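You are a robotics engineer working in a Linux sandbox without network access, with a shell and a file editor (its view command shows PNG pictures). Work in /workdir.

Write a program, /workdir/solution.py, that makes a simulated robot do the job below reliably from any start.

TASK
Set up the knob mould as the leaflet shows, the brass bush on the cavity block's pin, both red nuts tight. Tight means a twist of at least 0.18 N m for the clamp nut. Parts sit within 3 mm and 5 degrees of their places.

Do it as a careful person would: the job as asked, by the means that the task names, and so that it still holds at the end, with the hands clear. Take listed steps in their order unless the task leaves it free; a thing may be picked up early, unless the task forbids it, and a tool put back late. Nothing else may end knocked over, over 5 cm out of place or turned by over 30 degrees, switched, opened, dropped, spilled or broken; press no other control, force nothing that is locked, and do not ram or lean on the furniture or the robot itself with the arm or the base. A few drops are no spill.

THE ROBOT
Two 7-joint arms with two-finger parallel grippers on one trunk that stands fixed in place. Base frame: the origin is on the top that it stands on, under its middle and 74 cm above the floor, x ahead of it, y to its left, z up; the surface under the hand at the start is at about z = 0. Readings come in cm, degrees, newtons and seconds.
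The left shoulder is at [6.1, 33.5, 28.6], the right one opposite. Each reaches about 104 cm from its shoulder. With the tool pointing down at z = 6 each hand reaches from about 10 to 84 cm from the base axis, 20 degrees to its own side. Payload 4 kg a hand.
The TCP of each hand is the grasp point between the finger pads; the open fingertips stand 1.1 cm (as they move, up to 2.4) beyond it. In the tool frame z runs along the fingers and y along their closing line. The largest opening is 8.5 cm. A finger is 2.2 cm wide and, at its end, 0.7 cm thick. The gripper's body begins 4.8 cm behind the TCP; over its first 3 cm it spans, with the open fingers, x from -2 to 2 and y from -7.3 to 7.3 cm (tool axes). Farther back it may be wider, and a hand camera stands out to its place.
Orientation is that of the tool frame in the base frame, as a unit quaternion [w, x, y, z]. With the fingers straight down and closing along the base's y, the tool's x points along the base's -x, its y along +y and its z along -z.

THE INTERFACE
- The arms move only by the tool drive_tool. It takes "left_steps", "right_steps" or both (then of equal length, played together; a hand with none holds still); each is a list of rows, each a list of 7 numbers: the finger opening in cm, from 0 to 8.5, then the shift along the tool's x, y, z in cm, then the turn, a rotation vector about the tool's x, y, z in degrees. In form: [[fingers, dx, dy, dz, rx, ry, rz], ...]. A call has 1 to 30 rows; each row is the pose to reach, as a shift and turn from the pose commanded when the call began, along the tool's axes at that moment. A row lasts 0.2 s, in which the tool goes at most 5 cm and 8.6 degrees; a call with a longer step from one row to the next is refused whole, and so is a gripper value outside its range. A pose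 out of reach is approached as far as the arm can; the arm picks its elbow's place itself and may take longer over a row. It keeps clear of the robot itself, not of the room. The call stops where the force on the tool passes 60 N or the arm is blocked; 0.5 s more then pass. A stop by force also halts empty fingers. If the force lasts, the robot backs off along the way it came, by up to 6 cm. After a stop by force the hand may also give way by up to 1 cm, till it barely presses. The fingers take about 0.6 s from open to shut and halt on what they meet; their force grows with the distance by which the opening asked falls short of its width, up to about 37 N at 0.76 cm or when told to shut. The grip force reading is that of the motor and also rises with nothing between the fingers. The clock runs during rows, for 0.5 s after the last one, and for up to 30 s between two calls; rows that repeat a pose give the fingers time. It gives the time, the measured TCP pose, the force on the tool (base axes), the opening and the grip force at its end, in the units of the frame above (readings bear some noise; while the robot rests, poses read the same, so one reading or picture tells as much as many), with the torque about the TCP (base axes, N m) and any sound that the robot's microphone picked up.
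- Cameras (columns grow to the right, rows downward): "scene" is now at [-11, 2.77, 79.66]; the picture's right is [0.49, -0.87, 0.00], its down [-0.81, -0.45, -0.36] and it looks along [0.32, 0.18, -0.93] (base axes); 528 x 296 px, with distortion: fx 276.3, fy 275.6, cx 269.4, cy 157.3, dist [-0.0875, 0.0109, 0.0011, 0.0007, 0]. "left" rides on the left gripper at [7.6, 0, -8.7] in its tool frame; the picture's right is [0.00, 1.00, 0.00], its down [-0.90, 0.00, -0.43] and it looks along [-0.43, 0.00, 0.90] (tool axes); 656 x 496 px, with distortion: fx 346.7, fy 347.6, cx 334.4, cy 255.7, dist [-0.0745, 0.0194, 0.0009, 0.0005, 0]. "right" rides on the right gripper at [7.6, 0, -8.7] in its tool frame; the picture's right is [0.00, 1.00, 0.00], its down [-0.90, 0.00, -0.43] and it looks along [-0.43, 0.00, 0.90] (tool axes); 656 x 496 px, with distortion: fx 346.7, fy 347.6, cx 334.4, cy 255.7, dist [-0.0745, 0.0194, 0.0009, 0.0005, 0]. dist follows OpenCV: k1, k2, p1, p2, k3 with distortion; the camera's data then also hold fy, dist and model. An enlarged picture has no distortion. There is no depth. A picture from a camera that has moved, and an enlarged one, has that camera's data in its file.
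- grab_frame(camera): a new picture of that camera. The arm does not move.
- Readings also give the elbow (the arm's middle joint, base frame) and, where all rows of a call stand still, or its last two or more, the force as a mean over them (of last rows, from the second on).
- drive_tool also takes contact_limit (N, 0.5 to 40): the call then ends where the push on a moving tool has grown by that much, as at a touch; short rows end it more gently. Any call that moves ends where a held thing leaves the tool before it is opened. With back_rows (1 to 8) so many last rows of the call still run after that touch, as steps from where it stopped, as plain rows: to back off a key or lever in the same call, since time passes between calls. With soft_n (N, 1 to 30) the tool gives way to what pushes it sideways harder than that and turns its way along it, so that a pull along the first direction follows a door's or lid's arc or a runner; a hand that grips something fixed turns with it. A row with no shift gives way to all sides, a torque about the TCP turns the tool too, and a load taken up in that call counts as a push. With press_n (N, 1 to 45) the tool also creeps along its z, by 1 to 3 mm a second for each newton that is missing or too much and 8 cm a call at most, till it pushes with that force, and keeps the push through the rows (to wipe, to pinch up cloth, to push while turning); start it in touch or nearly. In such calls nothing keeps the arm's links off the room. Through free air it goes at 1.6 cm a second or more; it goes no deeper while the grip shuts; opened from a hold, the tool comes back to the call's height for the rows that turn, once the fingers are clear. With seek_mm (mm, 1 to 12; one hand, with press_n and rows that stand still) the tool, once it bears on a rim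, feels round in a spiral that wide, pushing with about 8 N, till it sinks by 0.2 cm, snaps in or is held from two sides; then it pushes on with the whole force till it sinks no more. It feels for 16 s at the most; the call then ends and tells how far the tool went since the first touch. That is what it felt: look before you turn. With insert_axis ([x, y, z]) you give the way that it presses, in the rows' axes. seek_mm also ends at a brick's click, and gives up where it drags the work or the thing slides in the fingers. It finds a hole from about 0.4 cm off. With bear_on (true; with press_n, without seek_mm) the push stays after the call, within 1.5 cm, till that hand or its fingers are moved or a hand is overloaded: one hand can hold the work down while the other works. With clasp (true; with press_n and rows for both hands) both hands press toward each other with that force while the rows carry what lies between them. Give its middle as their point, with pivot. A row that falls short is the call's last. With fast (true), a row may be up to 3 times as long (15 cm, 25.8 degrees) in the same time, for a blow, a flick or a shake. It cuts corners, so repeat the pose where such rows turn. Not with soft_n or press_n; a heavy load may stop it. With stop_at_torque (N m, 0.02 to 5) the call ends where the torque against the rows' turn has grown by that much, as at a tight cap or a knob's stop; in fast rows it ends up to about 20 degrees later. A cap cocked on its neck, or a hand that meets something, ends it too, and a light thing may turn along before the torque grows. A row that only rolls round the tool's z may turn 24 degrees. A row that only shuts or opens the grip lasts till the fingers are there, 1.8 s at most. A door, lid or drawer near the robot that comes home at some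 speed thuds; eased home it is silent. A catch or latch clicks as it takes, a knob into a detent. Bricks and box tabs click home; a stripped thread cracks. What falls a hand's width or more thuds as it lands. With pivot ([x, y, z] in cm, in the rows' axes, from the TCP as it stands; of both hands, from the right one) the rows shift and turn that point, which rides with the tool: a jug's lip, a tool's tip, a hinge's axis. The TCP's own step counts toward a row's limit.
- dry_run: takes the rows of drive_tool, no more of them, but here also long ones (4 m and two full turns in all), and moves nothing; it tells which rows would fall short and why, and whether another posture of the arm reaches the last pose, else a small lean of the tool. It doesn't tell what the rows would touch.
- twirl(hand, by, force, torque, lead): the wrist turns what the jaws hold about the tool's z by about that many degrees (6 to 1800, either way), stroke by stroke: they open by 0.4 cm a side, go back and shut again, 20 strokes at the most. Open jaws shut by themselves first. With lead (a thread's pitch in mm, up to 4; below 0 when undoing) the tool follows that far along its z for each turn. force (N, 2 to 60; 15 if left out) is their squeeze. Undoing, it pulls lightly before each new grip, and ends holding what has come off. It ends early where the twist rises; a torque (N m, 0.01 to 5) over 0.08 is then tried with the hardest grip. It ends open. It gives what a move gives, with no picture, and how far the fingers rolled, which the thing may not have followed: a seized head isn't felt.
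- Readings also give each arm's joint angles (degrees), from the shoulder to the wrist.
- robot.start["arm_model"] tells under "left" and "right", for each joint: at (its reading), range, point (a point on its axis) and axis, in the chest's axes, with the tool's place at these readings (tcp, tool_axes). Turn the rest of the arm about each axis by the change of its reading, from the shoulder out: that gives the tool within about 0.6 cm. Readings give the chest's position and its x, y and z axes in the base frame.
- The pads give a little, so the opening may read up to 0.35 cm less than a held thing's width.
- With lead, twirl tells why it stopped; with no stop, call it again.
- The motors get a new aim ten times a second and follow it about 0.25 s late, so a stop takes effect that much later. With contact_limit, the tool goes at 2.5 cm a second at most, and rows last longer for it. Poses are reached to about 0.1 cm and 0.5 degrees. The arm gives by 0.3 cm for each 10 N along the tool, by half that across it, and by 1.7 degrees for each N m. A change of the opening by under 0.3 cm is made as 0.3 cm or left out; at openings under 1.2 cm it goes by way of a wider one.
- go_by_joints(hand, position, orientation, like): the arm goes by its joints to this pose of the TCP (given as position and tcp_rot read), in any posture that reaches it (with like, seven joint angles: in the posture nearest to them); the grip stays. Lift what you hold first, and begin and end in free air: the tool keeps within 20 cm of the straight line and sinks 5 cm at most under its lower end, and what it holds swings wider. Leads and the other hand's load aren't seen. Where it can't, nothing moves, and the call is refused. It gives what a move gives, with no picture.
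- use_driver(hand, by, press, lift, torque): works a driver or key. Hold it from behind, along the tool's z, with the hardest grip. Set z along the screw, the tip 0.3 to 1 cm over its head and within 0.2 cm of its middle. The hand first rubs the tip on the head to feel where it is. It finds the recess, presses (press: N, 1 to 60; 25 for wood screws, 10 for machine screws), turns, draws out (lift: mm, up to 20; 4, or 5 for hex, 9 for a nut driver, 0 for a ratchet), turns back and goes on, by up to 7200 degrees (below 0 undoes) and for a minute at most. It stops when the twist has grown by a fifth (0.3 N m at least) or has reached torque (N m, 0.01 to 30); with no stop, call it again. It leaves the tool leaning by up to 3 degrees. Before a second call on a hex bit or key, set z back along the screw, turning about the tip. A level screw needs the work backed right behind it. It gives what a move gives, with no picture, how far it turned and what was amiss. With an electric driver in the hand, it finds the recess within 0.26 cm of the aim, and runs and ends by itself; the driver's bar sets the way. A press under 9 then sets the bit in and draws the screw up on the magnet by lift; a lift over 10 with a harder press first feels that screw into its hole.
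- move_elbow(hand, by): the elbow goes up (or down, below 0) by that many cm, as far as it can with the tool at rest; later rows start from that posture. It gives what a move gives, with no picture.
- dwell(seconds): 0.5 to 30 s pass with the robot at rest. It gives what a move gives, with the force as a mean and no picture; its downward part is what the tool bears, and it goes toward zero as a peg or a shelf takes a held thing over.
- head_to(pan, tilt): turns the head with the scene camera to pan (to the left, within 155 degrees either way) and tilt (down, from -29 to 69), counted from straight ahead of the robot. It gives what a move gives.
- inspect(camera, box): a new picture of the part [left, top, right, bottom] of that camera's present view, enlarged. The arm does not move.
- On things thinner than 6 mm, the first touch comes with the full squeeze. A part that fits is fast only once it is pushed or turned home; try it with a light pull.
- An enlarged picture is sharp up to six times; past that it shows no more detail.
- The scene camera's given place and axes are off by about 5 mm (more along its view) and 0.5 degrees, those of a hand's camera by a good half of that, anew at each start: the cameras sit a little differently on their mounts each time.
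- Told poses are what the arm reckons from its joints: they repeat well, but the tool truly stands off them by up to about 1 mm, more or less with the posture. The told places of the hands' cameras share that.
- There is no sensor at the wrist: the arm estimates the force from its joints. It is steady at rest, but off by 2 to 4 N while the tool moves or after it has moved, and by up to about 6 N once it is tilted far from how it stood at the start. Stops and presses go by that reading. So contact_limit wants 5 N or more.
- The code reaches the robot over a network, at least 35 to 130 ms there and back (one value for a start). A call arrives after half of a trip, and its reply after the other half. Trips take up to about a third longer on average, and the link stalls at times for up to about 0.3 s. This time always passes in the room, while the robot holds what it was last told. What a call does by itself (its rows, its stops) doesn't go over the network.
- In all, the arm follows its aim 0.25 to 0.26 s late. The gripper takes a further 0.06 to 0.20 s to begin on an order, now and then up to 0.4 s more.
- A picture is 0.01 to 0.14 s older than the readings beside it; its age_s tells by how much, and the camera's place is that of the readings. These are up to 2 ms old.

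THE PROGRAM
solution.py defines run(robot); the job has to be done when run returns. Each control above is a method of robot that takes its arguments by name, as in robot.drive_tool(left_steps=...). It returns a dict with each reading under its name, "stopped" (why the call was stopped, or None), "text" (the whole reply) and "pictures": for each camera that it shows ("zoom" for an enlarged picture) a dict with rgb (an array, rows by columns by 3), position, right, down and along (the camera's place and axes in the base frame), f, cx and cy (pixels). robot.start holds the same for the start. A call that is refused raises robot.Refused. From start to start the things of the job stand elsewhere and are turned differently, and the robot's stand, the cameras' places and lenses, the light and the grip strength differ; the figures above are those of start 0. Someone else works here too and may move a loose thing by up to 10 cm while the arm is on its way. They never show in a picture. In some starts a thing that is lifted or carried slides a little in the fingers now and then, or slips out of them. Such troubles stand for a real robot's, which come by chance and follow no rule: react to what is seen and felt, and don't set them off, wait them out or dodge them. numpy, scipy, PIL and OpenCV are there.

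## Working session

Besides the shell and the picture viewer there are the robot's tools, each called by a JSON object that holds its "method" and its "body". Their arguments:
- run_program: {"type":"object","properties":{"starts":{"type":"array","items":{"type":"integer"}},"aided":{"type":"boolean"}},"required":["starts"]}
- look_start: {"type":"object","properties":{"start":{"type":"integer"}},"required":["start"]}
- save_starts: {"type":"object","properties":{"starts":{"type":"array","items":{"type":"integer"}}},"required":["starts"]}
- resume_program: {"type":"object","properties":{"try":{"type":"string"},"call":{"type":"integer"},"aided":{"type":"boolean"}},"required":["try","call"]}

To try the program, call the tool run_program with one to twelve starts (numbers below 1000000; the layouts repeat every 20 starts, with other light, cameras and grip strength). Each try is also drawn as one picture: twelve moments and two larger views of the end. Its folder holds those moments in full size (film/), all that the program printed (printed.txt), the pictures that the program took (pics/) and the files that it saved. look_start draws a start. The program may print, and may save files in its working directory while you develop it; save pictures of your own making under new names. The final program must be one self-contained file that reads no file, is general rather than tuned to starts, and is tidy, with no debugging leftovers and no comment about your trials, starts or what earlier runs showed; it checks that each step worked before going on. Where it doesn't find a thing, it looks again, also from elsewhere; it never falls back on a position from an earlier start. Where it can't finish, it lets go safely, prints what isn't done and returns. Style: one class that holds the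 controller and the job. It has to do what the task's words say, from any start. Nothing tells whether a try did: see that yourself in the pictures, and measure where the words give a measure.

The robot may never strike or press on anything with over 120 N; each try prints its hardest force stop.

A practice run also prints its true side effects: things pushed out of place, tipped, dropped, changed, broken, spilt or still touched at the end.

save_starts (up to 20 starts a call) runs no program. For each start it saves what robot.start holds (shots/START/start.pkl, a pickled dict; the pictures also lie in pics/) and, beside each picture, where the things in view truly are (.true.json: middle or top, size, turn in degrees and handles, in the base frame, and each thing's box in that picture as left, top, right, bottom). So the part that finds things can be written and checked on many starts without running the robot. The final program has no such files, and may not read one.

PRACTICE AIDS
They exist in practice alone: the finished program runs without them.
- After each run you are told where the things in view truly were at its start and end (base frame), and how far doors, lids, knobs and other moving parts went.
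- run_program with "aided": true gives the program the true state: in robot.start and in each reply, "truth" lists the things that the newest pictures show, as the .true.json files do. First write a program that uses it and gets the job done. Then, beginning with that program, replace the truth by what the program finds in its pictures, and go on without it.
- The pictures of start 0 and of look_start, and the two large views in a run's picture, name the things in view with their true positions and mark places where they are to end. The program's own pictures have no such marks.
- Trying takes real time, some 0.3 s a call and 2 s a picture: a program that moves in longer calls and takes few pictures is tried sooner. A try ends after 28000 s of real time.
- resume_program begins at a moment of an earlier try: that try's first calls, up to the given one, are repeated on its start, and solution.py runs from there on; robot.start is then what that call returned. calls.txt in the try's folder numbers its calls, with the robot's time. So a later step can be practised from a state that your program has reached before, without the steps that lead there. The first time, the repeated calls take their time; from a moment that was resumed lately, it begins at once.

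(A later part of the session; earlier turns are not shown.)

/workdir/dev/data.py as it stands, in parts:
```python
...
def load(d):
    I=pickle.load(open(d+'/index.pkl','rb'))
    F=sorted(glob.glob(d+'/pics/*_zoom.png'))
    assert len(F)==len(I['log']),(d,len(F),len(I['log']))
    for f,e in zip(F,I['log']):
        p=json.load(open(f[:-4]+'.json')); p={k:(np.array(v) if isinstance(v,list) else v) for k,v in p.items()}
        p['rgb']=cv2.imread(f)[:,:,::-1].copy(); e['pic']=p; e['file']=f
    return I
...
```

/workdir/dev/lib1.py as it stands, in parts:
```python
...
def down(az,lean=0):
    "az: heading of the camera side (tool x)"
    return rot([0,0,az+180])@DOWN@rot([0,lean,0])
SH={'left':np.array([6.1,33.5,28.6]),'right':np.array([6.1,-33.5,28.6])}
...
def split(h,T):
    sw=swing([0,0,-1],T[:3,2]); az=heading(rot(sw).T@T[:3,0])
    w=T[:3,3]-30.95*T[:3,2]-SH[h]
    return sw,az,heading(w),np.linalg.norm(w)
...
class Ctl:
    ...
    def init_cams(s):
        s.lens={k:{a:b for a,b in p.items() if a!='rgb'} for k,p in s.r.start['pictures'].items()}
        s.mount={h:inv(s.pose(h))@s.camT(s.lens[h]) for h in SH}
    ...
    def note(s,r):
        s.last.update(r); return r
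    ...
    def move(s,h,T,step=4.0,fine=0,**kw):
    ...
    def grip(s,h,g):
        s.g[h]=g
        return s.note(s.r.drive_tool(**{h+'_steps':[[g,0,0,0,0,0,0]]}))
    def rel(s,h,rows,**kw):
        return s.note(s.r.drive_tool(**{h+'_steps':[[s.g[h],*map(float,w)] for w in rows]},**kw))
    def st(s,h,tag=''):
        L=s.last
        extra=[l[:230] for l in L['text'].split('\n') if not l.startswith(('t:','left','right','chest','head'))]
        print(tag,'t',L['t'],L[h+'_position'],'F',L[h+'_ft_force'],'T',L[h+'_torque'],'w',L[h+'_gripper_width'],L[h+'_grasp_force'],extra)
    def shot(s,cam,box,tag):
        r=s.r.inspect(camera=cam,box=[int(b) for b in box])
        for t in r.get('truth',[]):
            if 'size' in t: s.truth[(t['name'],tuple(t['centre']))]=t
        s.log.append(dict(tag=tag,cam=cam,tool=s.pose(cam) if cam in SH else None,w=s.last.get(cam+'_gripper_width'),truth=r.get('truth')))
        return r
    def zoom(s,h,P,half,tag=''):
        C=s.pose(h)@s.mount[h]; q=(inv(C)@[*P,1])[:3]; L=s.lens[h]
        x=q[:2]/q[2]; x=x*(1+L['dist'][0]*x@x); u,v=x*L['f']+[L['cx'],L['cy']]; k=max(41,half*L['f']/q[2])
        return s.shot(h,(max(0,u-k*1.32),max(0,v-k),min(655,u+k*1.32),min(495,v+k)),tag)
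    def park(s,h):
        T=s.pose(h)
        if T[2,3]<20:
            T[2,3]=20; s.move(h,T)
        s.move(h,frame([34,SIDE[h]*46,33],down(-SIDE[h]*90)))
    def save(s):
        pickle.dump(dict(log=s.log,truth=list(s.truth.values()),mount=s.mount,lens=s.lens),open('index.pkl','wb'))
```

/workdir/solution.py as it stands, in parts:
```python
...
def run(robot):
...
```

```bash
cd /workdir/dev; cat > geo.py <<'EOF'
"""Sets up the knob mould as its leaflet shows. Lengths are in cm, angles in degrees."""
import itertools
import math
from types import SimpleNamespace

import cv2
import numpy as np
from scipy.spatial.transform import Rotation

UP = np.array([0.0, 0.0, 1.0])


# ---------------------------------------------------------------- geometry

def rot(vector):
    return Rotation.from_rotvec(np.array(vector, float), degrees=True).as_matrix()


def rotvec(matrix):
    return Rotation.from_matrix(matrix).as_rotvec(degrees=True)


def frame(place=(0, 0, 0), axes=None):
    pose = np.eye(4)
    pose[:3, 3] = place
    if axes is not None:
        pose[:3, :3] = axes
    return pose


def twist(values):
    """The pose made of a shift and a rotation vector."""
    return frame(values[:3], rot(values[3:6]))


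def inverse(pose):
    return frame(-pose[:3, :3].T @ pose[:3, 3], pose[:3, :3].T)


def apply(pose, points):
    return np.asarray(points, float) @ pose[:3, :3].T + pose[:3, 3]


def shifted(pose, by):
    return frame(pose[:3, 3] + by, pose[:3, :3])


def apart(a, b):
    return float(np.linalg.norm(a[:3, 3] - b[:3, 3]))


def wrap(angle):
    return (angle + 180) % 360 - 180


def heading(vector):
    return math.degrees(math.atan2(vector[1], vector[0]))


def swing(a, b):
    """The rotation vector that takes direction a to direction b by the shortest way."""
    axis = np.cross(a, b)
    size = np.linalg.norm(axis)
    angle = math.degrees(math.atan2(size, np.dot(a, b)))
    return axis / size * angle if size > 1e-9 else np.array([angle, 0.0, 0.0])


def between(a, b):
    return float(np.linalg.norm(swing(a, b)))


def tilt(pose):
    return between(pose[:3, 2], UP)


EOF
cat > shapes.py <<'EOF'
from geo import *
# ---------------------------------------------------------------- the kit

BOARD_TOP = 1.2
PLATE = 2.0
STUDS = ((5.6, 0.0), (-5.6, 0.0))
PIN_HOLES = ((3.4, 1.7), (-3.4, -1.7))


def rod(radius, low, high, x=0.0, y=0.0):
    return SimpleNamespace(round=True, middle=np.array([x, y, (low + high) / 2]),
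                           half=np.array([radius, radius, (high - low) / 2]))


def box(half_x, half_y, low, high, x=0.0, y=0.0):
    return SimpleNamespace(round=False, middle=np.array([x, y, (low + high) / 2]),
                           half=np.array([half_x, half_y, (high - low) / 2]))


def shape(solids, rings=(), step=0.12):
    """A part, its z along its axis from its foot: solids, and rings (radius, z, x, y) seen on them."""
    return SimpleNamespace(solids=solids, rings=[(*ring, 0.0, 0.0)[:4] for ring in rings], step=step)


def make(d):
    g=SimpleNamespace(**d)
    S=((g.sx,0),(-g.sx,0)); H=((g.hx,g.hy),(-g.hx,-g.hy))
    return {
    'board': shape([box(14.0, 33.0, 0, BOARD_TOP)], step=0.8),
    'bolster': shape([box(7.2, 3.6, 0, g.plate)] + [rod(g.sr, g.plate, 6.8-g.sc, *xy) for xy in S],
                     [(g.pock, g.plate)] + [(g.hr, g.plate, *xy) for xy in H] + [(g.st, 6.8, *xy) for xy in S], 0.25),
    'upper half': shape([box(7.0, 2.8, 0, 2.8)], [(g.uc, 2.8)] + [(g.uh, 2.8, *xy) for xy in H] + [(g.us, 2.8, *xy) for xy in S], 0.25),
    'guide pin': shape([rod(g.pr, g.pc, 4-g.pc)], [(g.pt, 0), (g.pt, 4.0)]),
    'cavity block': shape([rod(g.cr, g.cb, g.ch), rod(g.cpr, g.ch, g.cph-g.cpc)], [(g.ci, g.ch), (g.cpt, g.cph)]),
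    'brass bush': shape([rod(g.br, 0, g.bh)], [(g.bi, 0), (g.bi, g.bh)]),
    'sprue bush': shape([rod(g.spr, g.spl, g.sph), rod(g.sps, 0, g.spl)], [(g.spi, g.sph)]),
    'clamp nut': shape([rod(g.nr, g.nl, g.nh), rod(g.ns, 0, g.nl)], [(g.ni, g.nh)]),
    }
DIMS=dict(sx=5.6,hx=3.4,hy=1.7,plate=2.0,sr=.4,sc=.1,pock=2.13,hr=.63,st=.3,uc=1.0,uh=.63,us=.55,pr=.5,pc=.1,pt=.4,cr=2,cb=0.05,ch=2.4,cpr=.5,cph=3.05,cpc=.1,ci=1.4,cpt=.4,br=.8,bh=1.5,bi=.62,spr=1.5,spl=.7,sph=1.9,sps=.9,spi=.6,nr=1.32,nl=.3,nh=1.4,ns=.7,ni=.41)
SHAPES=make(DIMS)
EOF
cat > vision.py <<'EOF'
from shapes import *
# ---------------------------------------------------------------- fitting shapes to pictures

def outline(kind, eye):
    """Points on the part's edges and on its contour as seen from eye, with their tangents."""
    part = SHAPES[kind]
    points, tangents = [], []

    def line(a, b):
        count = max(1, round(np.linalg.norm(b - a) / part.step))
        points.append(a + np.outer((np.arange(count) + 0.5) / count, b - a))
        tangents.append(np.tile((b - a) / np.linalg.norm(b - a), (count, 1)))

    def ring(radius, z, x, y):
        angle = np.linspace(0, 2 * np.pi, max(16, round(2 * np.pi * radius / part.step)), endpoint=False)
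        cos, sin = np.cos(angle), np.sin(angle)
        points.append(np.c_[x + radius * cos, y + radius * sin, np.full_like(cos, z)])
        tangents.append(np.c_[-sin, cos, 0 * cos])

    for solid in part.solids:
        middle, half = solid.middle, solid.half
        if solid.round:
            out = (eye - middle)[:2]
            spread = math.acos(min(1.0, half[0] / max(np.linalg.norm(out), 1e-6)))
            for side in (-1, 1):
                ring(half[0], middle[2] + side * half[2], *middle[:2])
                angle = math.atan2(out[1], out[0]) + side * spread
                edge = middle + half[0] * np.array([math.cos(angle), math.sin(angle), 0])
                if np.linalg.norm(out) > half[0] + 0.1 * abs(eye[2] - middle[2]):
                    line(edge - half[2] * UP, edge + half[2] * UP)
        else:
            for axis, a, b in itertools.product(range(3), (-1, 1), (-1, 1)):
                line(middle + half * np.roll([-1, a, b], axis), middle + half * np.roll([1, a, b], axis))
    for values in part.rings:
        ring(*values)
    return np.vstack(points), np.vstack(tangents)


def hidden(points, eye, solids, margin):
    """Which of the points lie behind the solids, these grown by margin."""
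    result = np.zeros(len(points), bool)
    way = points - eye
    way = np.where(np.abs(way) < 1e-9, 1e-9, way)
    for solid in solids:
        start, half = eye - solid.middle, solid.half + margin
        a, b = (-half - start) / way, (half - start) / way
        enter, leave = np.minimum(a, b).max(1), np.maximum(a, b).min(1)
        if solid.round:
            square = (way[:, :2] ** 2).sum(1)
            closest = -(way[:, :2] @ start[:2]) / square
            root = closest ** 2 - (start[:2] @ start[:2] - half[0] ** 2) / square
            span = np.where(root > 0, np.sqrt(np.abs(root)), -1.0)
            enter, leave = np.maximum(enter, closest - span), np.minimum(leave, closest + span)
        result |= (enter < leave) & (enter < 1) & (leave > 0)
    return result


def make_view(rgb, focal, centre, pose, valid=None):
    """An undistorted picture with its camera and a field that tells how its edges run."""
    colour = cv2.cvtColor(rgb.astype(np.float32) / 255, cv2.COLOR_RGB2Lab)
    smooth = cv2.GaussianBlur(colour * np.float32([1, 1.3, 1.3]), (0, 0), 0.9)
    gx, gy = cv2.Sobel(smooth, cv2.CV_32F, 1, 0, scale=1 / 8), cv2.Sobel(smooth, cv2.CV_32F, 0, 1, scale=1 / 8)
    energy = (gx * gx + gy * gy).sum(2)
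    valid = np.ones(energy.shape, bool) if valid is None else valid
    edges = np.dstack([(gx * gx - gy * gy).sum(2), (2 * gx * gy).sum(2)]) * valid[..., None]
    floor = 4 * float(np.median(energy[valid])) + 0.05
    return SimpleNamespace(rgb=rgb, colour=colour, focal=focal, centre=np.array(centre, float), pose=pose, valid=valid,
                           edges=edges, floor=floor, field=edges / (energy + floor)[..., None], screens=[])


def reduced(view, factor):
    """The view at a lower resolution."""
    if factor > 0.9:
        return view
    rgb = cv2.resize(view.rgb, None, fx=factor, fy=factor, interpolation=cv2.INTER_AREA)
    valid = cv2.resize(view.valid.astype(np.float32), None, fx=factor, fy=factor, interpolation=cv2.INTER_AREA) > 0.99
    small = make_view(rgb, view.focal * factor, (view.centre + 0.5) * factor - 0.5, view.pose, valid)
    small.screens = view.screens
    return small


def pixels(view, local):
    return view.centre + view.focal * local[..., :2] / np.maximum(local[..., 2:], 0.1)


def project(view, points):
    return pixels(view, apply(inverse(view.pose), points))


def on_level(view, pixel, height):
    """Where the rays through these pixels meet the level plane at that height."""
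    flat = (np.asarray(pixel, float) - view.centre) / view.focal
    ray = np.concatenate([flat, np.ones_like(flat[..., :1])], -1) @ view.pose[:3, :3].T
    return view.pose[:3, 3] + ray * (height - view.pose[2, 3]) / ray[..., 2:]


def scale_at(view, place):
    """Pixels to the centimetre at that place."""
    return view.focal / max(apply(inverse(view.pose), place)[2], 1.0)


def sample(image, at):
    at = np.asarray(at, np.float32)
    grid = at.reshape(-1, at.shape[-2] if at.ndim > 2 else 1, 2)
    return cv2.remap(image, grid, None, cv2.INTER_LINEAR).reshape(*at.shape[:-1], -1)


def seen_edges(kind, view, local, clip=True):
    """The edge points that the view should show of a part at this pose in the camera's frame.

    Gives the points, their pixels, their normals in the picture and their share of all facing edges."""
    eye = inverse(local)[:3, 3]
    points, tangents = outline(kind, eye)
    keep = ~hidden(points, eye, SHAPES[kind].solids, -0.012)
    facing = max(keep.sum(), 1)
    at = pixels(view, apply(local, points))
    if clip:
        keep &= ((at > 2) & (at < np.array(view.valid.shape[::-1]) - 3)).all(1)
        keep[keep] = view.valid[at[keep, 1].astype(int), at[keep, 0].astype(int)]
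        for pose, solids in view.screens:
            into = inverse(pose) @ view.pose
            keep &= ~hidden(apply(into @ local, points), into[:3, 3], solids, 0.02)
    along = pixels(view, apply(local, points + 0.01 * tangents)) - at
    normals = along[:, ::-1] * [-1, 1] / (np.linalg.norm(along, axis=1, keepdims=True) + 1e-12)
    return points[keep], at[keep], normals[keep], keep.sum() / facing


def doubled(normals):
    return np.c_[normals[:, 0] ** 2 - normals[:, 1] ** 2, 2 * normals[:, 0] * normals[:, 1]]


def support(kind, view, pose):
    """How well the picture bears out the part at this pose: near 0 by chance, near 1 at best."""
    _, at, normals, share = seen_edges(kind, view, inverse(view.pose) @ pose)
    if share < 0.25:
        return 0.0
    return float((sample(view.field, at) * doubled(normals)).sum(1).mean())


def nearest_edges(view, at, normals, reach):
    """Searches along each normal for an edge; gives the edges' pixels and how clear each is."""
    steps = np.arange(-math.ceil(reach) - 1, math.ceil(reach) + 2)
    profile = sample(view.edges, at[:, None] + steps[:, None] * normals[:, None])
    power = np.maximum((profile * doubled(normals)[:, None]).sum(2), 0)
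    height = np.sqrt(power)
    peak = (height[:, 1:-1] > height[:, :-2]) & (height[:, 1:-1] >= height[:, 2:])
    clear = peak * (power / (power + 2 * view.floor))[:, 1:-1]
    best = (clear * np.exp(-(steps[1:-1] / reach) ** 2)).argmax(1)
    rows = np.arange(len(at))
    before, top, after = (height[rows, best + k] for k in range(3))
    offset = steps[best + 1] + np.clip(0.5 * (before - after) / np.minimum(before - 2 * top + after, -1e-9), -1, 1)
    return at + offset[:, None] * normals, clear[rows, best]


def adjust(kind, views, locals_of, spread, reaches):
    """Fits parameters, zero at first and held to their spread, so that the part's edges meet the pictures'.

    locals_of(parameters) gives the part's pose in each view's camera frame; reaches are the search widths."""
    spread = np.array(spread, float)
    values = np.zeros(len(spread))
    for reach in reaches:
        pairs = []
        for view, local in zip(views, locals_of(values)):
            points, at, normals, _ = seen_edges(kind, view, local)
            width = max(reach * view.focal / max(local[2, 3], 1.0), 2.0)
            targets, clear = nearest_edges(view, at, normals, width) if len(at) else (at, np.zeros(0))
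            pairs.append((view, points, normals, targets, clear, max(width / 4, 0.6)))

        def misses(trial):
            return np.concatenate([((pixels(view, apply(local, points)) - targets) * normals).sum(1) / slack
                                   for (view, points, normals, targets, _, slack), local in zip(pairs, locals_of(trial))])

        clear = np.concatenate([pair[4] for pair in pairs])
        miss = misses(values)
        slopes = np.stack([(misses(values + 1e-3 * unit) - miss) / 1e-3 for unit in np.diag(spread)], 1)
        step = np.zeros(len(spread))
        for _ in range(6):
            weight = 0.3 * clear / (1 + (miss + slopes @ step) ** 2)
            step = -np.linalg.solve(slopes.T @ (slopes * weight[:, None]) + np.eye(len(spread)),
                                    slopes.T @ (miss * weight) + values / spread)
        values = values + step * spread
    return values


def refine(kind, views, pose, spread, reaches=(0.3, 0.2, 0.12, 0.07, 0.04)):
    """The part's pose fitted to the views; spread says how free its shift and turn are, in base axes."""
    def moved(values):
        return frame(pose[:3, 3] + values[:3], rot(values[3:]) @ pose[:3, :3])

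    cameras = [inverse(view.pose) for view in views]
    return moved(adjust(kind, views, lambda values: [camera @ moved(values) for camera in cameras], spread, reaches))


def slide(kind, view, pose, radius, count=1):
    """Slides the part's outline over the picture; gives the best matches on its level as (score, pose)."""
    _, at, normals, _ = seen_edges(kind, view, inverse(view.pose) @ pose, clip=False)
    middle = at.mean(0)
    if np.abs(at - middle).max() > 2 * max(view.valid.shape):
        return []
    corner = np.floor(at.min(0)).astype(int)
    cells = np.round(at - corner).astype(int)
    stencil = np.zeros((*(cells.max(0) + 1)[::-1], 2), np.float32)
    np.add.at(stencil, (cells[:, 1], cells[:, 0]), doubled(normals) / len(at))
    room = math.ceil(radius * scale_at(view, pose[:3, 3]))
    patch = cv2.warpAffine(view.field, np.float32([[1, 0, room - corner[0]], [0, 1, room - corner[1]]]),
                           (stencil.shape[1] + 2 * room, stencil.shape[0] + 2 * room), flags=cv2.INTER_NEAREST)
    scores = cv2.matchTemplate(patch, stencil, cv2.TM_CCORR)
    level = apply(pose, SHAPES[kind].solids[0].middle)[2]
    found = []
    for _ in range(count):
        _, score, _, spot = cv2.minMaxLoc(scores)
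        shift = on_level(view, middle + np.array(spot) - room, level) - on_level(view, middle, level)
        found.append((score, shifted(pose, shift)))
        cv2.circle(scores, spot, math.ceil(0.8 * scale_at(view, pose[:3, 3])), -1.0, -1)
    return found


def camera_pose(picture):
    axes = np.array([picture['right'], picture['down'], picture['along']], float).T
    return frame(picture['position'], Rotation.from_matrix(axes).as_matrix())


def stitch(pictures):
    """One view from enlarged pictures that a camera took without moving."""
    focal = float(np.median([picture['f'] for picture in pictures]))
    size = np.array(pictures[0]['rgb'].shape[1::-1])
    centres = [np.array([picture['cx'], picture['cy']]) for picture in pictures]
    factors = [focal / picture['f'] for picture in pictures]
    low = np.min([-centre * factor for centre, factor in zip(centres, factors)], 0)
    high = np.max([(size - centre) * factor for centre, factor in zip(centres, factors)], 0)
    extent = tuple(int(n) for n in high - low)
    ramp = [np.minimum(np.arange(n), np.arange(n)[::-1]) for n in size]
    feather = np.outer(ramp[1], ramp[0]).astype(np.float32)
    total, weights = np.zeros((*extent[::-1], 3), np.float32), np.zeros(extent[::-1], np.float32)
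    for picture, centre, factor in zip(pictures, centres, factors):
        warp = np.c_[factor * np.eye(2), -centre * factor - low]
        weight = cv2.warpAffine(feather, warp, extent)
        total += cv2.warpAffine(picture['rgb'].astype(np.float32), warp, extent, flags=cv2.INTER_CUBIC,
                                borderMode=cv2.BORDER_REPLICATE) * weight[..., None]
        weights += weight
    rgb = np.clip(total / np.maximum(weights, 1e-6)[..., None], 0, 255).astype(np.uint8)
    valid = cv2.erode((weights > 0).astype(np.uint8), np.ones((9, 9), np.uint8)) > 0
    return make_view(rgb, focal, -low, camera_pose(pictures[0]), valid)


EOF
cat > dbg.py <<'EOF'
from vision import *
def pview(p): return make_view(p['rgb'],p['f'],(p['cx'],p['cy']),camera_pose(p))
def draw(view,items,img=None):
    img=view.rgb.copy() if img is None else img
    for kind,pose in items:
        _,at,_,_=seen_edges(kind,view,inverse(view.pose)@pose)
        for a in at: cv2.circle(img,(int(a[0]*16),int(a[1]*16)),14,(0,255,255) if kind!='guide pin' else (255,0,255),-1,cv2.LINE_AA,4)
    return img
def sheet(imgs,out,cols=3,w=528):
    ims=[cv2.resize(i,(w,int(i.shape[0]*w/i.shape[1])),interpolation=cv2.INTER_AREA) for i in imgs]
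    h=max(i.shape[0] for i in ims); W=np.zeros((h*((len(ims)+cols-1)//cols),w*cols,3),np.uint8)
    for k,i in enumerate(ims): W[(k//cols)*h:(k//cols)*h+i.shape[0],(k%cols)*w:(k%cols+1)*w]=i
    cv2.imwrite(out,W[:,:,::-1])
NAME={'mould bolster':'bolster','upper mould half':'upper half','mould kit board':'board'}
def tpose(t):
    R=rot([0,0,t['yaw']+(90 if 'board' in t['name'] else 0)]); z=t['centre'][2]-t['size'][2]/2
    if t['tilt']==0: z=0 if z<0.6 else 1.2
    return frame([*t['centre'][:2],z],R)
EOF
python3 -c "
from dbg import *; from data import *
ims=[]
for i in (4,14,19,10):
    I=load(DIRS[i]); v=stitch([e['pic'] for e in I['log'] if e['tag']=='tile']); print(v.rgb.shape,v.floor); ims.append(v.rgb)
sheet(ims,'../m0.png',2,800)
"
```

```text
(825, 1504, 3) 0.6202368021011353
(826, 1506, 3) 0.9995220184326172
(826, 1504, 3) 0.4176469326019287
(826, 1504, 3) 1.5871311902999878
```

View /workdir/m0.png

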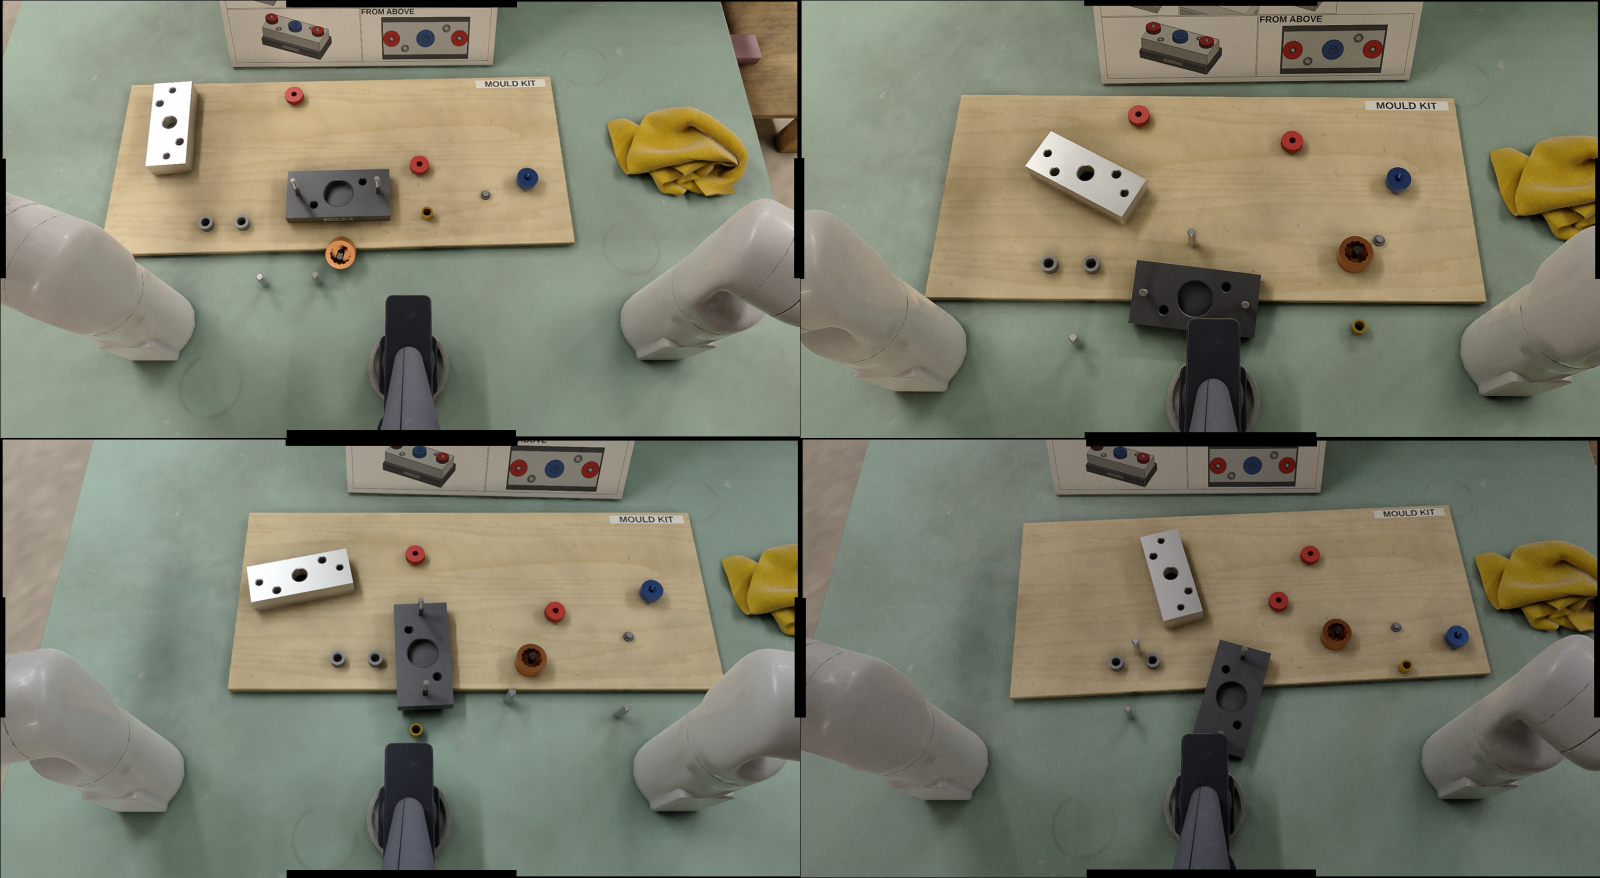

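```bash
cd /workdir/dev; cat > cal0.py <<'EOF'
from dbg import *; from data import *
import shapes,sys
def first(kind,v,pose,tilts):
    s=reduced(v,12/scale_at(v,pose[:3,3])); best=None
    for t in tilts:
        P=frame(pose[:3,3]-[0,0,0.55*(t>0)],rot([0,-t,0])@pose[:3,:3])
        sc,P=slide(kind,s,P,1.5)[0]
        P=refine(kind,[s],P,[1,1,.5,5,5,5],(.5,.4,.3,.2,.15))
        sc=support(kind,s,P)
        if best is None or sc>best[0]: best=(sc,P)
    return best
def calib(views,P):
    def L(x): return [inverse(v.pose@twist(x[:6]))@P@twist(x[6:]) for v in views]
    Ps=[]
    for v in views:
        s=reduced(v,12/scale_at(v,P[:3,3])); Q=slide('bolster',s,P,1.5)[0][1]; Ps.append(refine('bolster',[v],Q,[1,1,1,5,5,5]))
    from scipy.optimize import least_squares
    pts=np.array([[7,3.6,2],[-7,3.6,2],[7,-3.6,2],[-7,-3.6,2]])
    def res(x): return np.r_[np.concatenate([(apply(l,pts)-apply(inverse(v.pose)@Q,pts)).ravel()/0.05 for l,v,Q in zip(L(x),views,Ps)]),x[:3]/.3,x[3:6]/.3]
    x0=least_squares(res,np.zeros(12),loss='soft_l1').x
    x=x0+adjust('bolster',views,lambda d:L(x0+d),[.3]*3+[.5]*3+[1]*3+[3]*3,(.12,.08,.05,.04))
    return x,P@twist(x[6:]),Ps,res(x)[:-6].std()*.05
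if __name__=='__main__':
  out={}; ims=[]
  for i,d in enumerate(DIRS):
    I=load(d); t=[t for t in I['truth'] if 'bolster' in t['name']][0]
    for h in('left','right'):
        V=[pview(e['pic']) for e in I['log'] if e['tag']=='cal' and e['cam']==h]
        P=tpose(t); P[2,3]=1.2
        sc,P=first('bolster',V[0],P,(0,6,12))
        x,P,Ps,r=calib(V,P); out[i,h]=(x,P,Ps)
        for v in V: v.pose=v.pose@twist(x[:6])
        print(i,h[0],x[:6].round(2),(apply(P,[0,0,3.4])-t['centre']).round(2),round(tilt(P)-t['tilt'],1),round(wrap(2*(heading(P[:3,0])-t['yaw']))/2,1),round(r,3),np.round([support('bolster',v,P) for v in V],2).min())
        if i in(1,) and h=='left': ims=[draw(v,[('bolster',P)]) for v in V]
  pickle.dump(out,open('cal0.pkl','wb'))
  sheet(ims[2:],'../m0.png',2,656)
EOF
time python3 cal0.py
```

```text
0 l [ 0.06 -0.06  0.05  0.36 -0.19  0.37] [ 0.02 -0.03  0.22] 0.1 -0.2 0.019 0.71
0 r [-0.04 -0.02 -0.17 -0.05  0.21 -0.07] [0.06 0.07 0.19] 0.1 0.3 0.013 0.74
1 l [-0.2  -0.13  0.12  0.15  0.05  0.05] [ 0.08 -0.06  0.19] 0.3 -0.0 0.027 0.74
1 r [ 0.27 -0.05 -0.07 -0.1  -0.42  0.44] [-0.07 -0.02  0.28] 0.3 0.0 0.034 0.75
2 l [ 0.05  0.13  0.28  0.52 -0.11  0.59] [-0.   -0.05  0.25] 0.1 -1.3 0.017 0.74
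2 r [ 0.08 -0.02 -0.15  0.14  0.74 -1.05] [-0.07 -0.03  0.27] 0.2 0.9 0.025 0.74
3 l [ 0.25 -0.02  0.26  0.08 -0.72  1.95] [ 0.02 -0.11  0.34] 0.4 -2.4 0.032 0.56
3 r [ 0.12  0.28 -0.46  0.26 -0.07 -0.18] [-0.03  0.03  0.24] 0.1 -0.3 0.025 0.74
4 l [ 0.09 -0.35  0.09 -0.11 -0.02  0.03] [-0.05  0.09  0.23] 0.2 -0.6 0.041 0.49
4 r [-0.15  0.06 -0.36  0.31 -0.46  1.19] [-0.01 -0.    0.2 ] 0.2 -1.3 0.023 0.74
5 l [ 0.24  0.09  0.61  0.49 -0.32 -0.03] [0.04 0.02 0.14] 0.2 0.3 0.02 0.72
5 r [0.07 0.02 0.43 0.07 0.08 0.48] [-0.15  0.07  0.17] 0.1 -0.3 0.026 0.72
6 l [-0.05  0.03 -0.1  -0.07 -0.03 -0.05] [-0.03 -0.14  0.28] 0.1 0.1 0.026 0.77
6 r [ 0.11  0.19 -0.34 -0.22 -0.09  0.04] [-0.08  0.08  0.23] 0.1 -0.3 0.02 0.64
7 l [-0.14  0.4  -0.18  0.09 -0.13  0.16] [-0.02 -0.    0.3 ] 0.1 0.4 0.019 0.75
7 r [ 0.22  0.04 -0.36  0.13 -0.51  0.51] [-0.05  0.02  0.29] 0.3 -0.3 0.017 0.74
8 l [ 0.21 -0.37 -0.17 -0.03  0.   -0.03] [ 0.03 -0.14  0.16] 0.1 0.1 0.031 0.6
8 r [-0.32  0.06  0.2   0.14  0.41 -1.54] [ 0.11 -0.01  0.25] 0.3 1.5 0.026 0.72
9 l [ 0.09 -0.12  0.08  0.04 -0.29  0.75] [-0.01 -0.06  0.17] -0.1 -0.5 0.02 0.59
9 r [-0.08 -0.02 -0.01  0.26 -0.1   0.72] [-0.02  0.01  0.35] -0.1 -0.1 0.047 0.74
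10 l [-0.14 -0.02  0.04  0.01  0.14  0.26] [-0.04 -0.06  0.28] 0.4 -0.2 0.019 0.68
10 r [ 0.46  0.19 -0.36  0.18 -0.7   1.28] [-0.01  0.08  0.14] 0.1 -1.4 0.031 0.73
11 l [-0.01  0.19 -0.28  0.02  0.11  0.23] [-0.02  0.03  0.34] 0.3 -0.6 0.013 0.74
11 r [-0.11 -0.17 -0.08  0.08 -0.2   0.54] [0.06 0.05 0.15] 0.3 -1.0 0.018 0.76
12 l [ 0.18 -0.1  -0.41  0.36  0.05  0.12] [ 0.06 -0.    0.18] -0.3 0.3 0.06 0.74
12 r [ 0.17 -0.05 -0.21  0.1  -0.26  0.39] [-0.04 -0.03  0.27] -0.1 0.2 0.018 0.74
13 l [ 0.01  0.27 -0.59  0.09  0.74 -1.22] [-0.08 -0.02  0.17] -0.4 1.1 0.049 0.7
13 r [-0.15  0.31  0.09 -0.08 -0.17 -0.05] [ 0.04 -0.18  0.43] -0.4 -0.1 0.007 0.75
14 l [ 0.12 -0.13 -0.17  0.15 -0.22  0.64] [-0.08 -0.02  0.28] 0.2 -1.2 0.02 0.67
14 r [-0.11  0.09  0.18 -0.07 -0.13  0.14] [-0.12 -0.    0.34] -0.1 -0.5 0.016 0.63
15 l [-0.34  0.02  0.36 -0.15  0.2  -0.28] [0.01 0.01 0.28] 0.1 0.1 0.02 0.72
15 r [-0.01  0.04  0.34 -0.02  0.6  -0.22] [0.03 0.03 0.17] 0.0 -0.1 0.025 0.74
16 l [-0.23  0.   -0.15  0.14  0.47 -0.19] [-0.03  0.01  0.29] -0.2 0.1 0.018 0.63
16 r [-0.13  0.16 -0.04  0.33 -0.47  1.28] [-0.16 -0.01  0.21] -0.3 -1.5 0.03 0.64
17 l [-0.28 -0.05  0.69  0.34  0.27 -0.34] [-0.01  0.03  0.26] -0.5 -0.1 0.017 0.76
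17 r [ 0.17 -0.29 -0.02  0.03  0.2   0.23] [-0.08 -0.07  0.23] -0.4 -0.1 0.046 0.36
18 l [-0.08  0.23 -0.54  0.01  0.22 -0.46] [-0.06  0.09  0.32] -0.2 0.2 0.017 0.73
18 r [ 0.49  0.07 -0.22 -0.2   0.31  0.67] [-0.12 -0.01  0.25] -0.4 -0.8 0.064 0.73
19 l [-0.13  0.12  0.04  0.25  0.12 -0.24] [0.01 0.02 0.33] 0.2 -0.3 0.014 0.82
19 r [-0.3  -0.09  0.01  0.07 -0.01  0.04] [ 0.06 -0.08  0.22] 0.2 -0.3 0.021 0.73
real	0m23.050s
user	0m22.852s
sys	0m0.488s
```

View /workdir/m0.png

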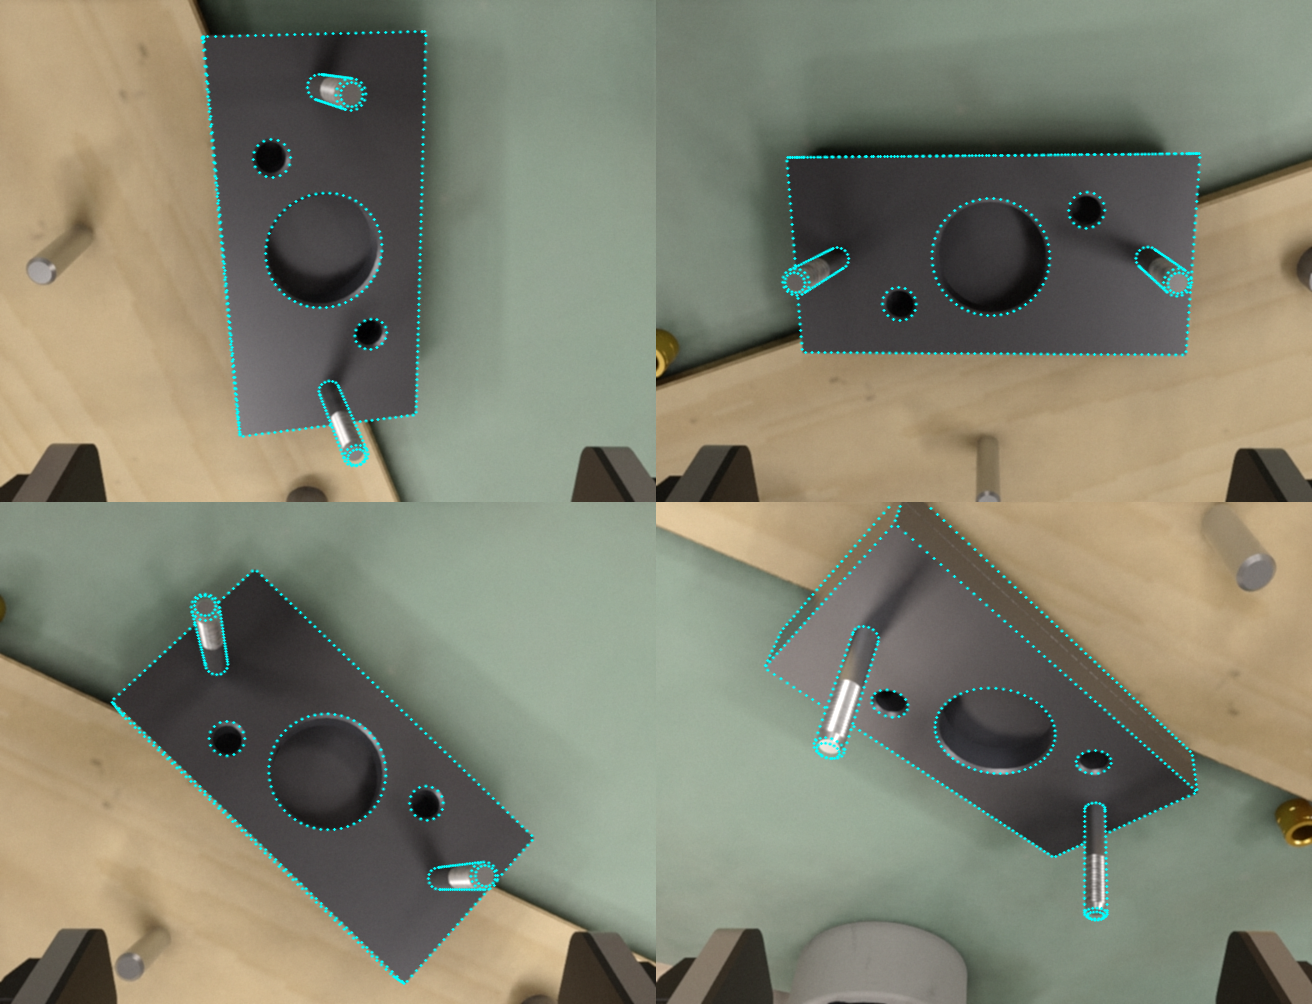

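```bash
cd /workdir/dev; cat > dims.py <<'EOF'
from dbg import *; from data import *
import shapes,sys,vision
D=dict(DIMS); D['plate']=2.2
def setd(d): SHAPES.update(make(d))
def fitdims(kind,items,names,spread,reaches):
    for reach in reaches:
        setd(D); H=np.zeros((len(names),)*2); g=np.zeros(len(names))
        for it in items:
            v=it[0]; it[1]=P=refine(kind,[v],it[1],spread,(reach,reach))
            L=inverse(v.pose)@P; eye=inverse(L)[:3,3]
            allp,_=outline(kind,eye); pts,at,n,_=seen_edges(kind,v,L)
            if len(pts)<10: continue
            idx=[np.argmin(np.abs(allp-p).sum(1)) for p in pts]
            w=max(2,reach*v.focal/L[2,3]); tg,cl=nearest_edges(v,at,n,w); sl=max(w/4,.6)
            f=lambda L,p:((pixels(v,apply(L,p))-tg)*n).sum(1)/sl
            m=f(L,pts); Jp=np.stack([(f(inverse(v.pose)@frame(P[:3,3]+u[:3],rot(u[3:])@P[:3,:3]),pts)-m)/1e-3 for u in np.diag(spread)*1e-3],1)
            Jd=[]
            for k in names:
                setd({**D,k:D[k]+1e-5}); q=outline(kind,eye)[0]
                Jd.append((f(L,q[idx])-m)/1e-5 if len(q)==len(allp) else 0*m)
            setd(D); Jd=np.stack(Jd,1); W=(.3*cl/(1+m*m))[:,None]
            A=Jp.T@(Jp*W)+np.eye(6); B=Jp.T@(Jd*W)
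            H+=Jd.T@(Jd*W)-B.T@np.linalg.solve(A,B); g+=Jd.T@(m*W[:,0])-B.T@np.linalg.solve(A,Jp.T@(m*W[:,0]))
        s=-np.linalg.solve(H+np.eye(len(names))*100,g)*1.5
        for k,x in zip(names,s): D[k]+=x
    setd(D); print(kind,{k:round(D[k],3) for k in names},np.round(np.percentile([support(kind,*it[:2]) for it in items],[0,10,50]),2))
C=pickle.load(open('cal0.pkl','rb'))
items={}
for i,d in enumerate(DIRS):
    I=load(d)
    for e in I['log']:
        if e['cam']=='scene': continue
        v=None
        x=C[i,e['cam']][0]
        if e['tag']=='cal':
            if i%3==0 and e['cam']=='left':
                v=pview(e['pic']); v.pose=v.pose@twist(x[:6]); items.setdefault('bolster',[]).append([v,C[i,'left'][1]@frame([0,0,-.2])])
            continue
        t=min([t for t in I['truth'] if t['name']==e['tag']],key=lambda t:np.linalg.norm(t['centre'][:2]-e['tool'][:2,3]))
        if t['tilt']: continue
        v=pview(e['pic']); v.pose=v.pose@twist(x[:6]); k=NAME.get(t['name'],t['name'])
        P=shifted(tpose(t),[0,0,.2]); s=reduced(v,20/scale_at(v,P[:3,3])); setd(D)
        items.setdefault(k,[]).append([v,slide(k,s,P,.6)[0][1]])
R=(.2,.15,.15,.1,.1,.07,.07,.05,.04,.03,.03)
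fitdims('bolster',items['bolster'],'sx hx hy plate sr sc pock hr st'.split(),[1,1,1,5,5,5],R[2:])
fitdims('upper half',items['upper half'],'uc uh us'.split(),[1,1,1,5,5,5],R)
for k,n in (('guide pin','pr pc pt'),('cavity block','cb ch cpr cpc ci cpt cph'),('brass bush','bi bh'),('sprue bush','spl spi'),('clamp nut','nr nl ni')):
    fitdims(k,items[k],n.split(),[1,1,.2,.1,.1,.1],R)
    print('  z',np.round(np.percentile([(it[1][2,3]+.6)%1.2-.6 for it in items[k]],[10,50,90]),2))
sheet([draw(it[0],[(k,it[1])])[80:-80,110:-110] for k in items if k!='bolster' for it in items[k][:2]],'../m0.png',4,400)
pickle.dump(D,open('dims.pkl','wb'))
EOF
time python3 dims.py
```

```text
bolster {'sx': np.float64(5.591), 'hx': np.float64(3.406), 'hy': np.float64(1.703), 'plate': np.float64(2.133), 'sr': np.float64(0.382), 'sc': np.float64(0.209), 'pock': np.float64(2.14), 'hr': np.float64(0.632), 'st': np.float64(0.269)} [0.64 0.67 0.82]
upper half {'uc': np.float64(0.979), 'uh': np.float64(0.639), 'us': np.float64(0.567)} [0.79 0.85 0.92]
guide pin {'pr': np.float64(0.496), 'pc': np.float64(0.126), 'pt': np.float64(0.376)} [0.51 0.75 0.83]
  z [0.09 0.18 0.26]
cavity block {'cb': np.float64(0.237), 'ch': np.float64(2.34), 'cpr': np.float64(0.502), 'cpc': np.float64(-0.0), 'ci': np.float64(1.396), 'cpt': np.float64(0.503), 'cph': np.float64(3.076)} [0.73 0.76 0.84]
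  z [-0.24 -0.12 -0.03]
brass bush {'bi': np.float64(0.605), 'bh': np.float64(1.5)} [0.84 0.85 0.9 ]
  z [-0.01  0.09  0.16]
sprue bush {'spl': np.float64(0.775), 'spi': np.float64(0.597)} [0.84 0.91 0.96]
  z [-0.1   0.    0.08]
clamp nut {'nr': np.float64(1.4), 'nl': np.float64(0.3), 'ni': np.float64(0.432)} [0.57 0.6  0.65]
  z [0.06 0.15 0.22]
real	0m32.153s
user	0m30.140s
sys	0m2.437s
```

View /workdir/m0.png

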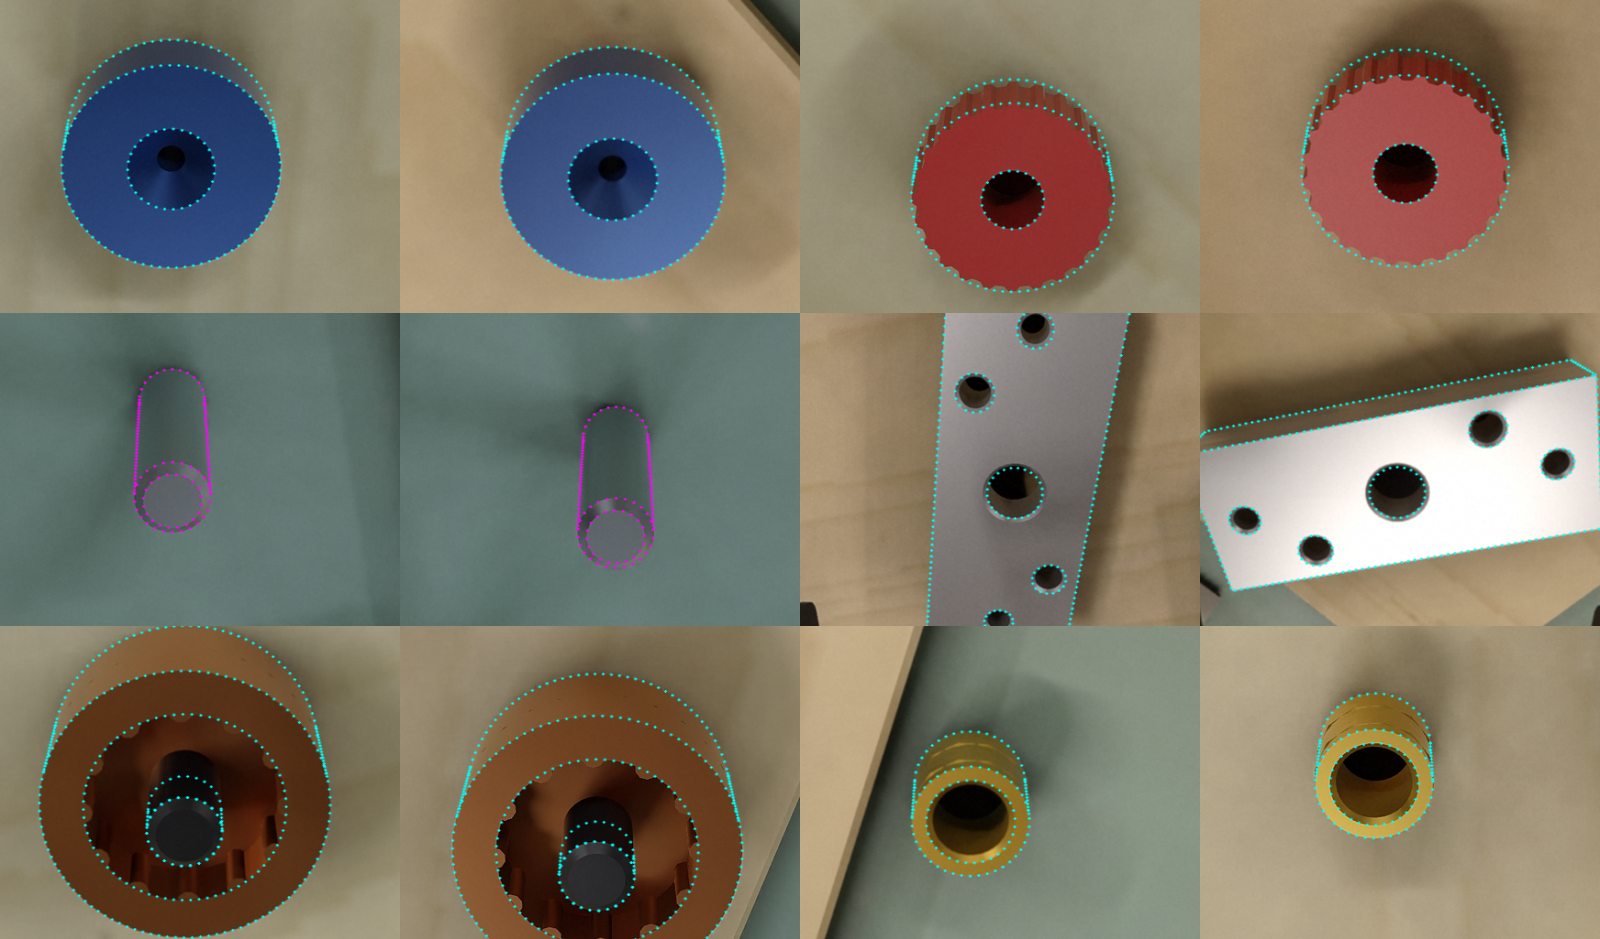

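```bash
cd /workdir; cat dev/lib1.py > solution.py; cat >> solution.py <<'EOF'
def tip(w): return 2.43-5.715*(1-math.sqrt(1-((w/2-0.6)/5.715)**2))
def run(robot):
    c=Ctl(robot); c.init_cams()
    for h in SH:
        T=c.pose(h); T[2,3]=max(T[2,3],33); T[0,3]=min(T[0,3],42); c.move(h,T)
    for h in SH: c.park(h)
    robot.head_to(pan=0,tilt=66)
    B=frame([29.4,11,1.2],rot([0,0,-90]))
    def truth(n):
        r=c.shot('scene',(180,120,290,200),'scene')
        print('   ',[(t['name'],t['centre'],t['yaw'],t['tilt'],t['foot_top_z']) for t in r['truth'] if t['name'] in n])
    def do(h,name,P,az,w,ztip,xy,az2,zhi,zlo,side=True,op=1.6):
        T=frame([P[0],P[1],14],down(az)); c.g[h]=min(8.5,w+op); c.move(h,T)
        T[2,3]=P[2]+ztip+tip(w); c.move(h,T,step=2); c.grip(h,0); c.st(h,name+' grip')
        off=ztip+tip(w)
        T[2,3]=16; c.move(h,T,step=2); c.note(robot.dwell(seconds=.6)); c.st(h,'lift')
        c.zoom(h,(c.pose(h)@[0,0,off-1,1])[:3],8 if w>5 else 2.6,'held')
        if side:
            c.move(h,frame([36,-8,24],down(180)))
            c.move('left',frame([36,13,26],down(-90,64.5)@rot([0,0,0])))
            p=c.pose(h)[:3,3]-[0,0,off-1]; C=c.pose('left')@c.mount['left']
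            c.move('left',frame(c.pose('left')[:3,3]+[0,0,p[2]-C[2,3]],c.pose('left')[:3,:3]))
            c.zoom('left',p,2.6,'side'); c.park('left')
        Q=(B@[*xy,0,1])[:3]
        T=frame([Q[0],Q[1],17],down(az2)); c.move(h,T)
        T[2,3]=zhi+off; c.move(h,T,fine=1); c.st(h,'above'); c.zoom(h,(c.pose(h)@[0,0,off-.5,1])[:3],8 if w>5 else 3,'above')
        n=8
        c.rel(h,[[0,0,(zhi-zlo)*i/n,0,0,0] for i in range(1,n+1)],contact_limit=10); c.st(h,'down')
        print('   foot at',round(c.pose(h)[2,3]-off,2))
        c.zoom(h,(c.pose(h)@[0,0,off-.5,1])[:3],8 if w>5 else 3,'in')
        return off
    def leave(h,w,name,op=1.2):
        c.grip(h,min(8.5,w+op)); T=c.pose(h); T[2,3]=16; c.move(h,T,step=2); c.zoom(h,B[:3,3]+[0,0,3],7,'after'); truth([name,'mould bolster'])
    def vis(): pass
    global down
    try:
        h='right'
        do(h,'pin',[19,-4.5,0],0,1.0,2.4,(3.4,1.7),90,4.0,1.0); leave(h,1,'guide pin')
        do(h,'pin',[22.7,7.5,1.2],0,1.0,2.4,(-3.4,-1.7),90,4.0,1.0,False); leave(h,1,'guide pin')
        do(h,'cav',[17.2,20.1,0],20,4.0,1.3,(0,0),110,4.0,1.0); leave(h,4,'cavity block')
        do(h,'brass',[23.3,-7,1.2],0,1.6,0.9,(0,0),110,6.2,3.0); leave(h,1.6,'brass bush')
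        c.park(h); h='left'
        do(h,'upper',[37.4,38.1,1.2],0,5.6,1.0,(0,0),-90,8.6,3.0,False); leave(h,5.6,'upper mould half')
        c.park(h); h='right'
        do(h,'sprue',[35.2,-10.5,1.2],90,3.0,0.95,(0,0),90,7,5); leave(h,3,'sprue bush')
        do(h,'nut',[39.4,13.7,1.2],90,2.7,0.45,(5.6,0),90,8.5,6)
        c.note(robot.twirl(hand=h,by=720,force=15,torque=0.25,lead=1.25)); c.st(h,'twirl'); truth(['clamp nut','mould bolster'])
    finally:
        c.save()
EOF
sed -i 's/down(-90,64.5)@rot(\[0,0,0\])/down(90,-64.5)/' solution.py
```

```text
(no output)
```

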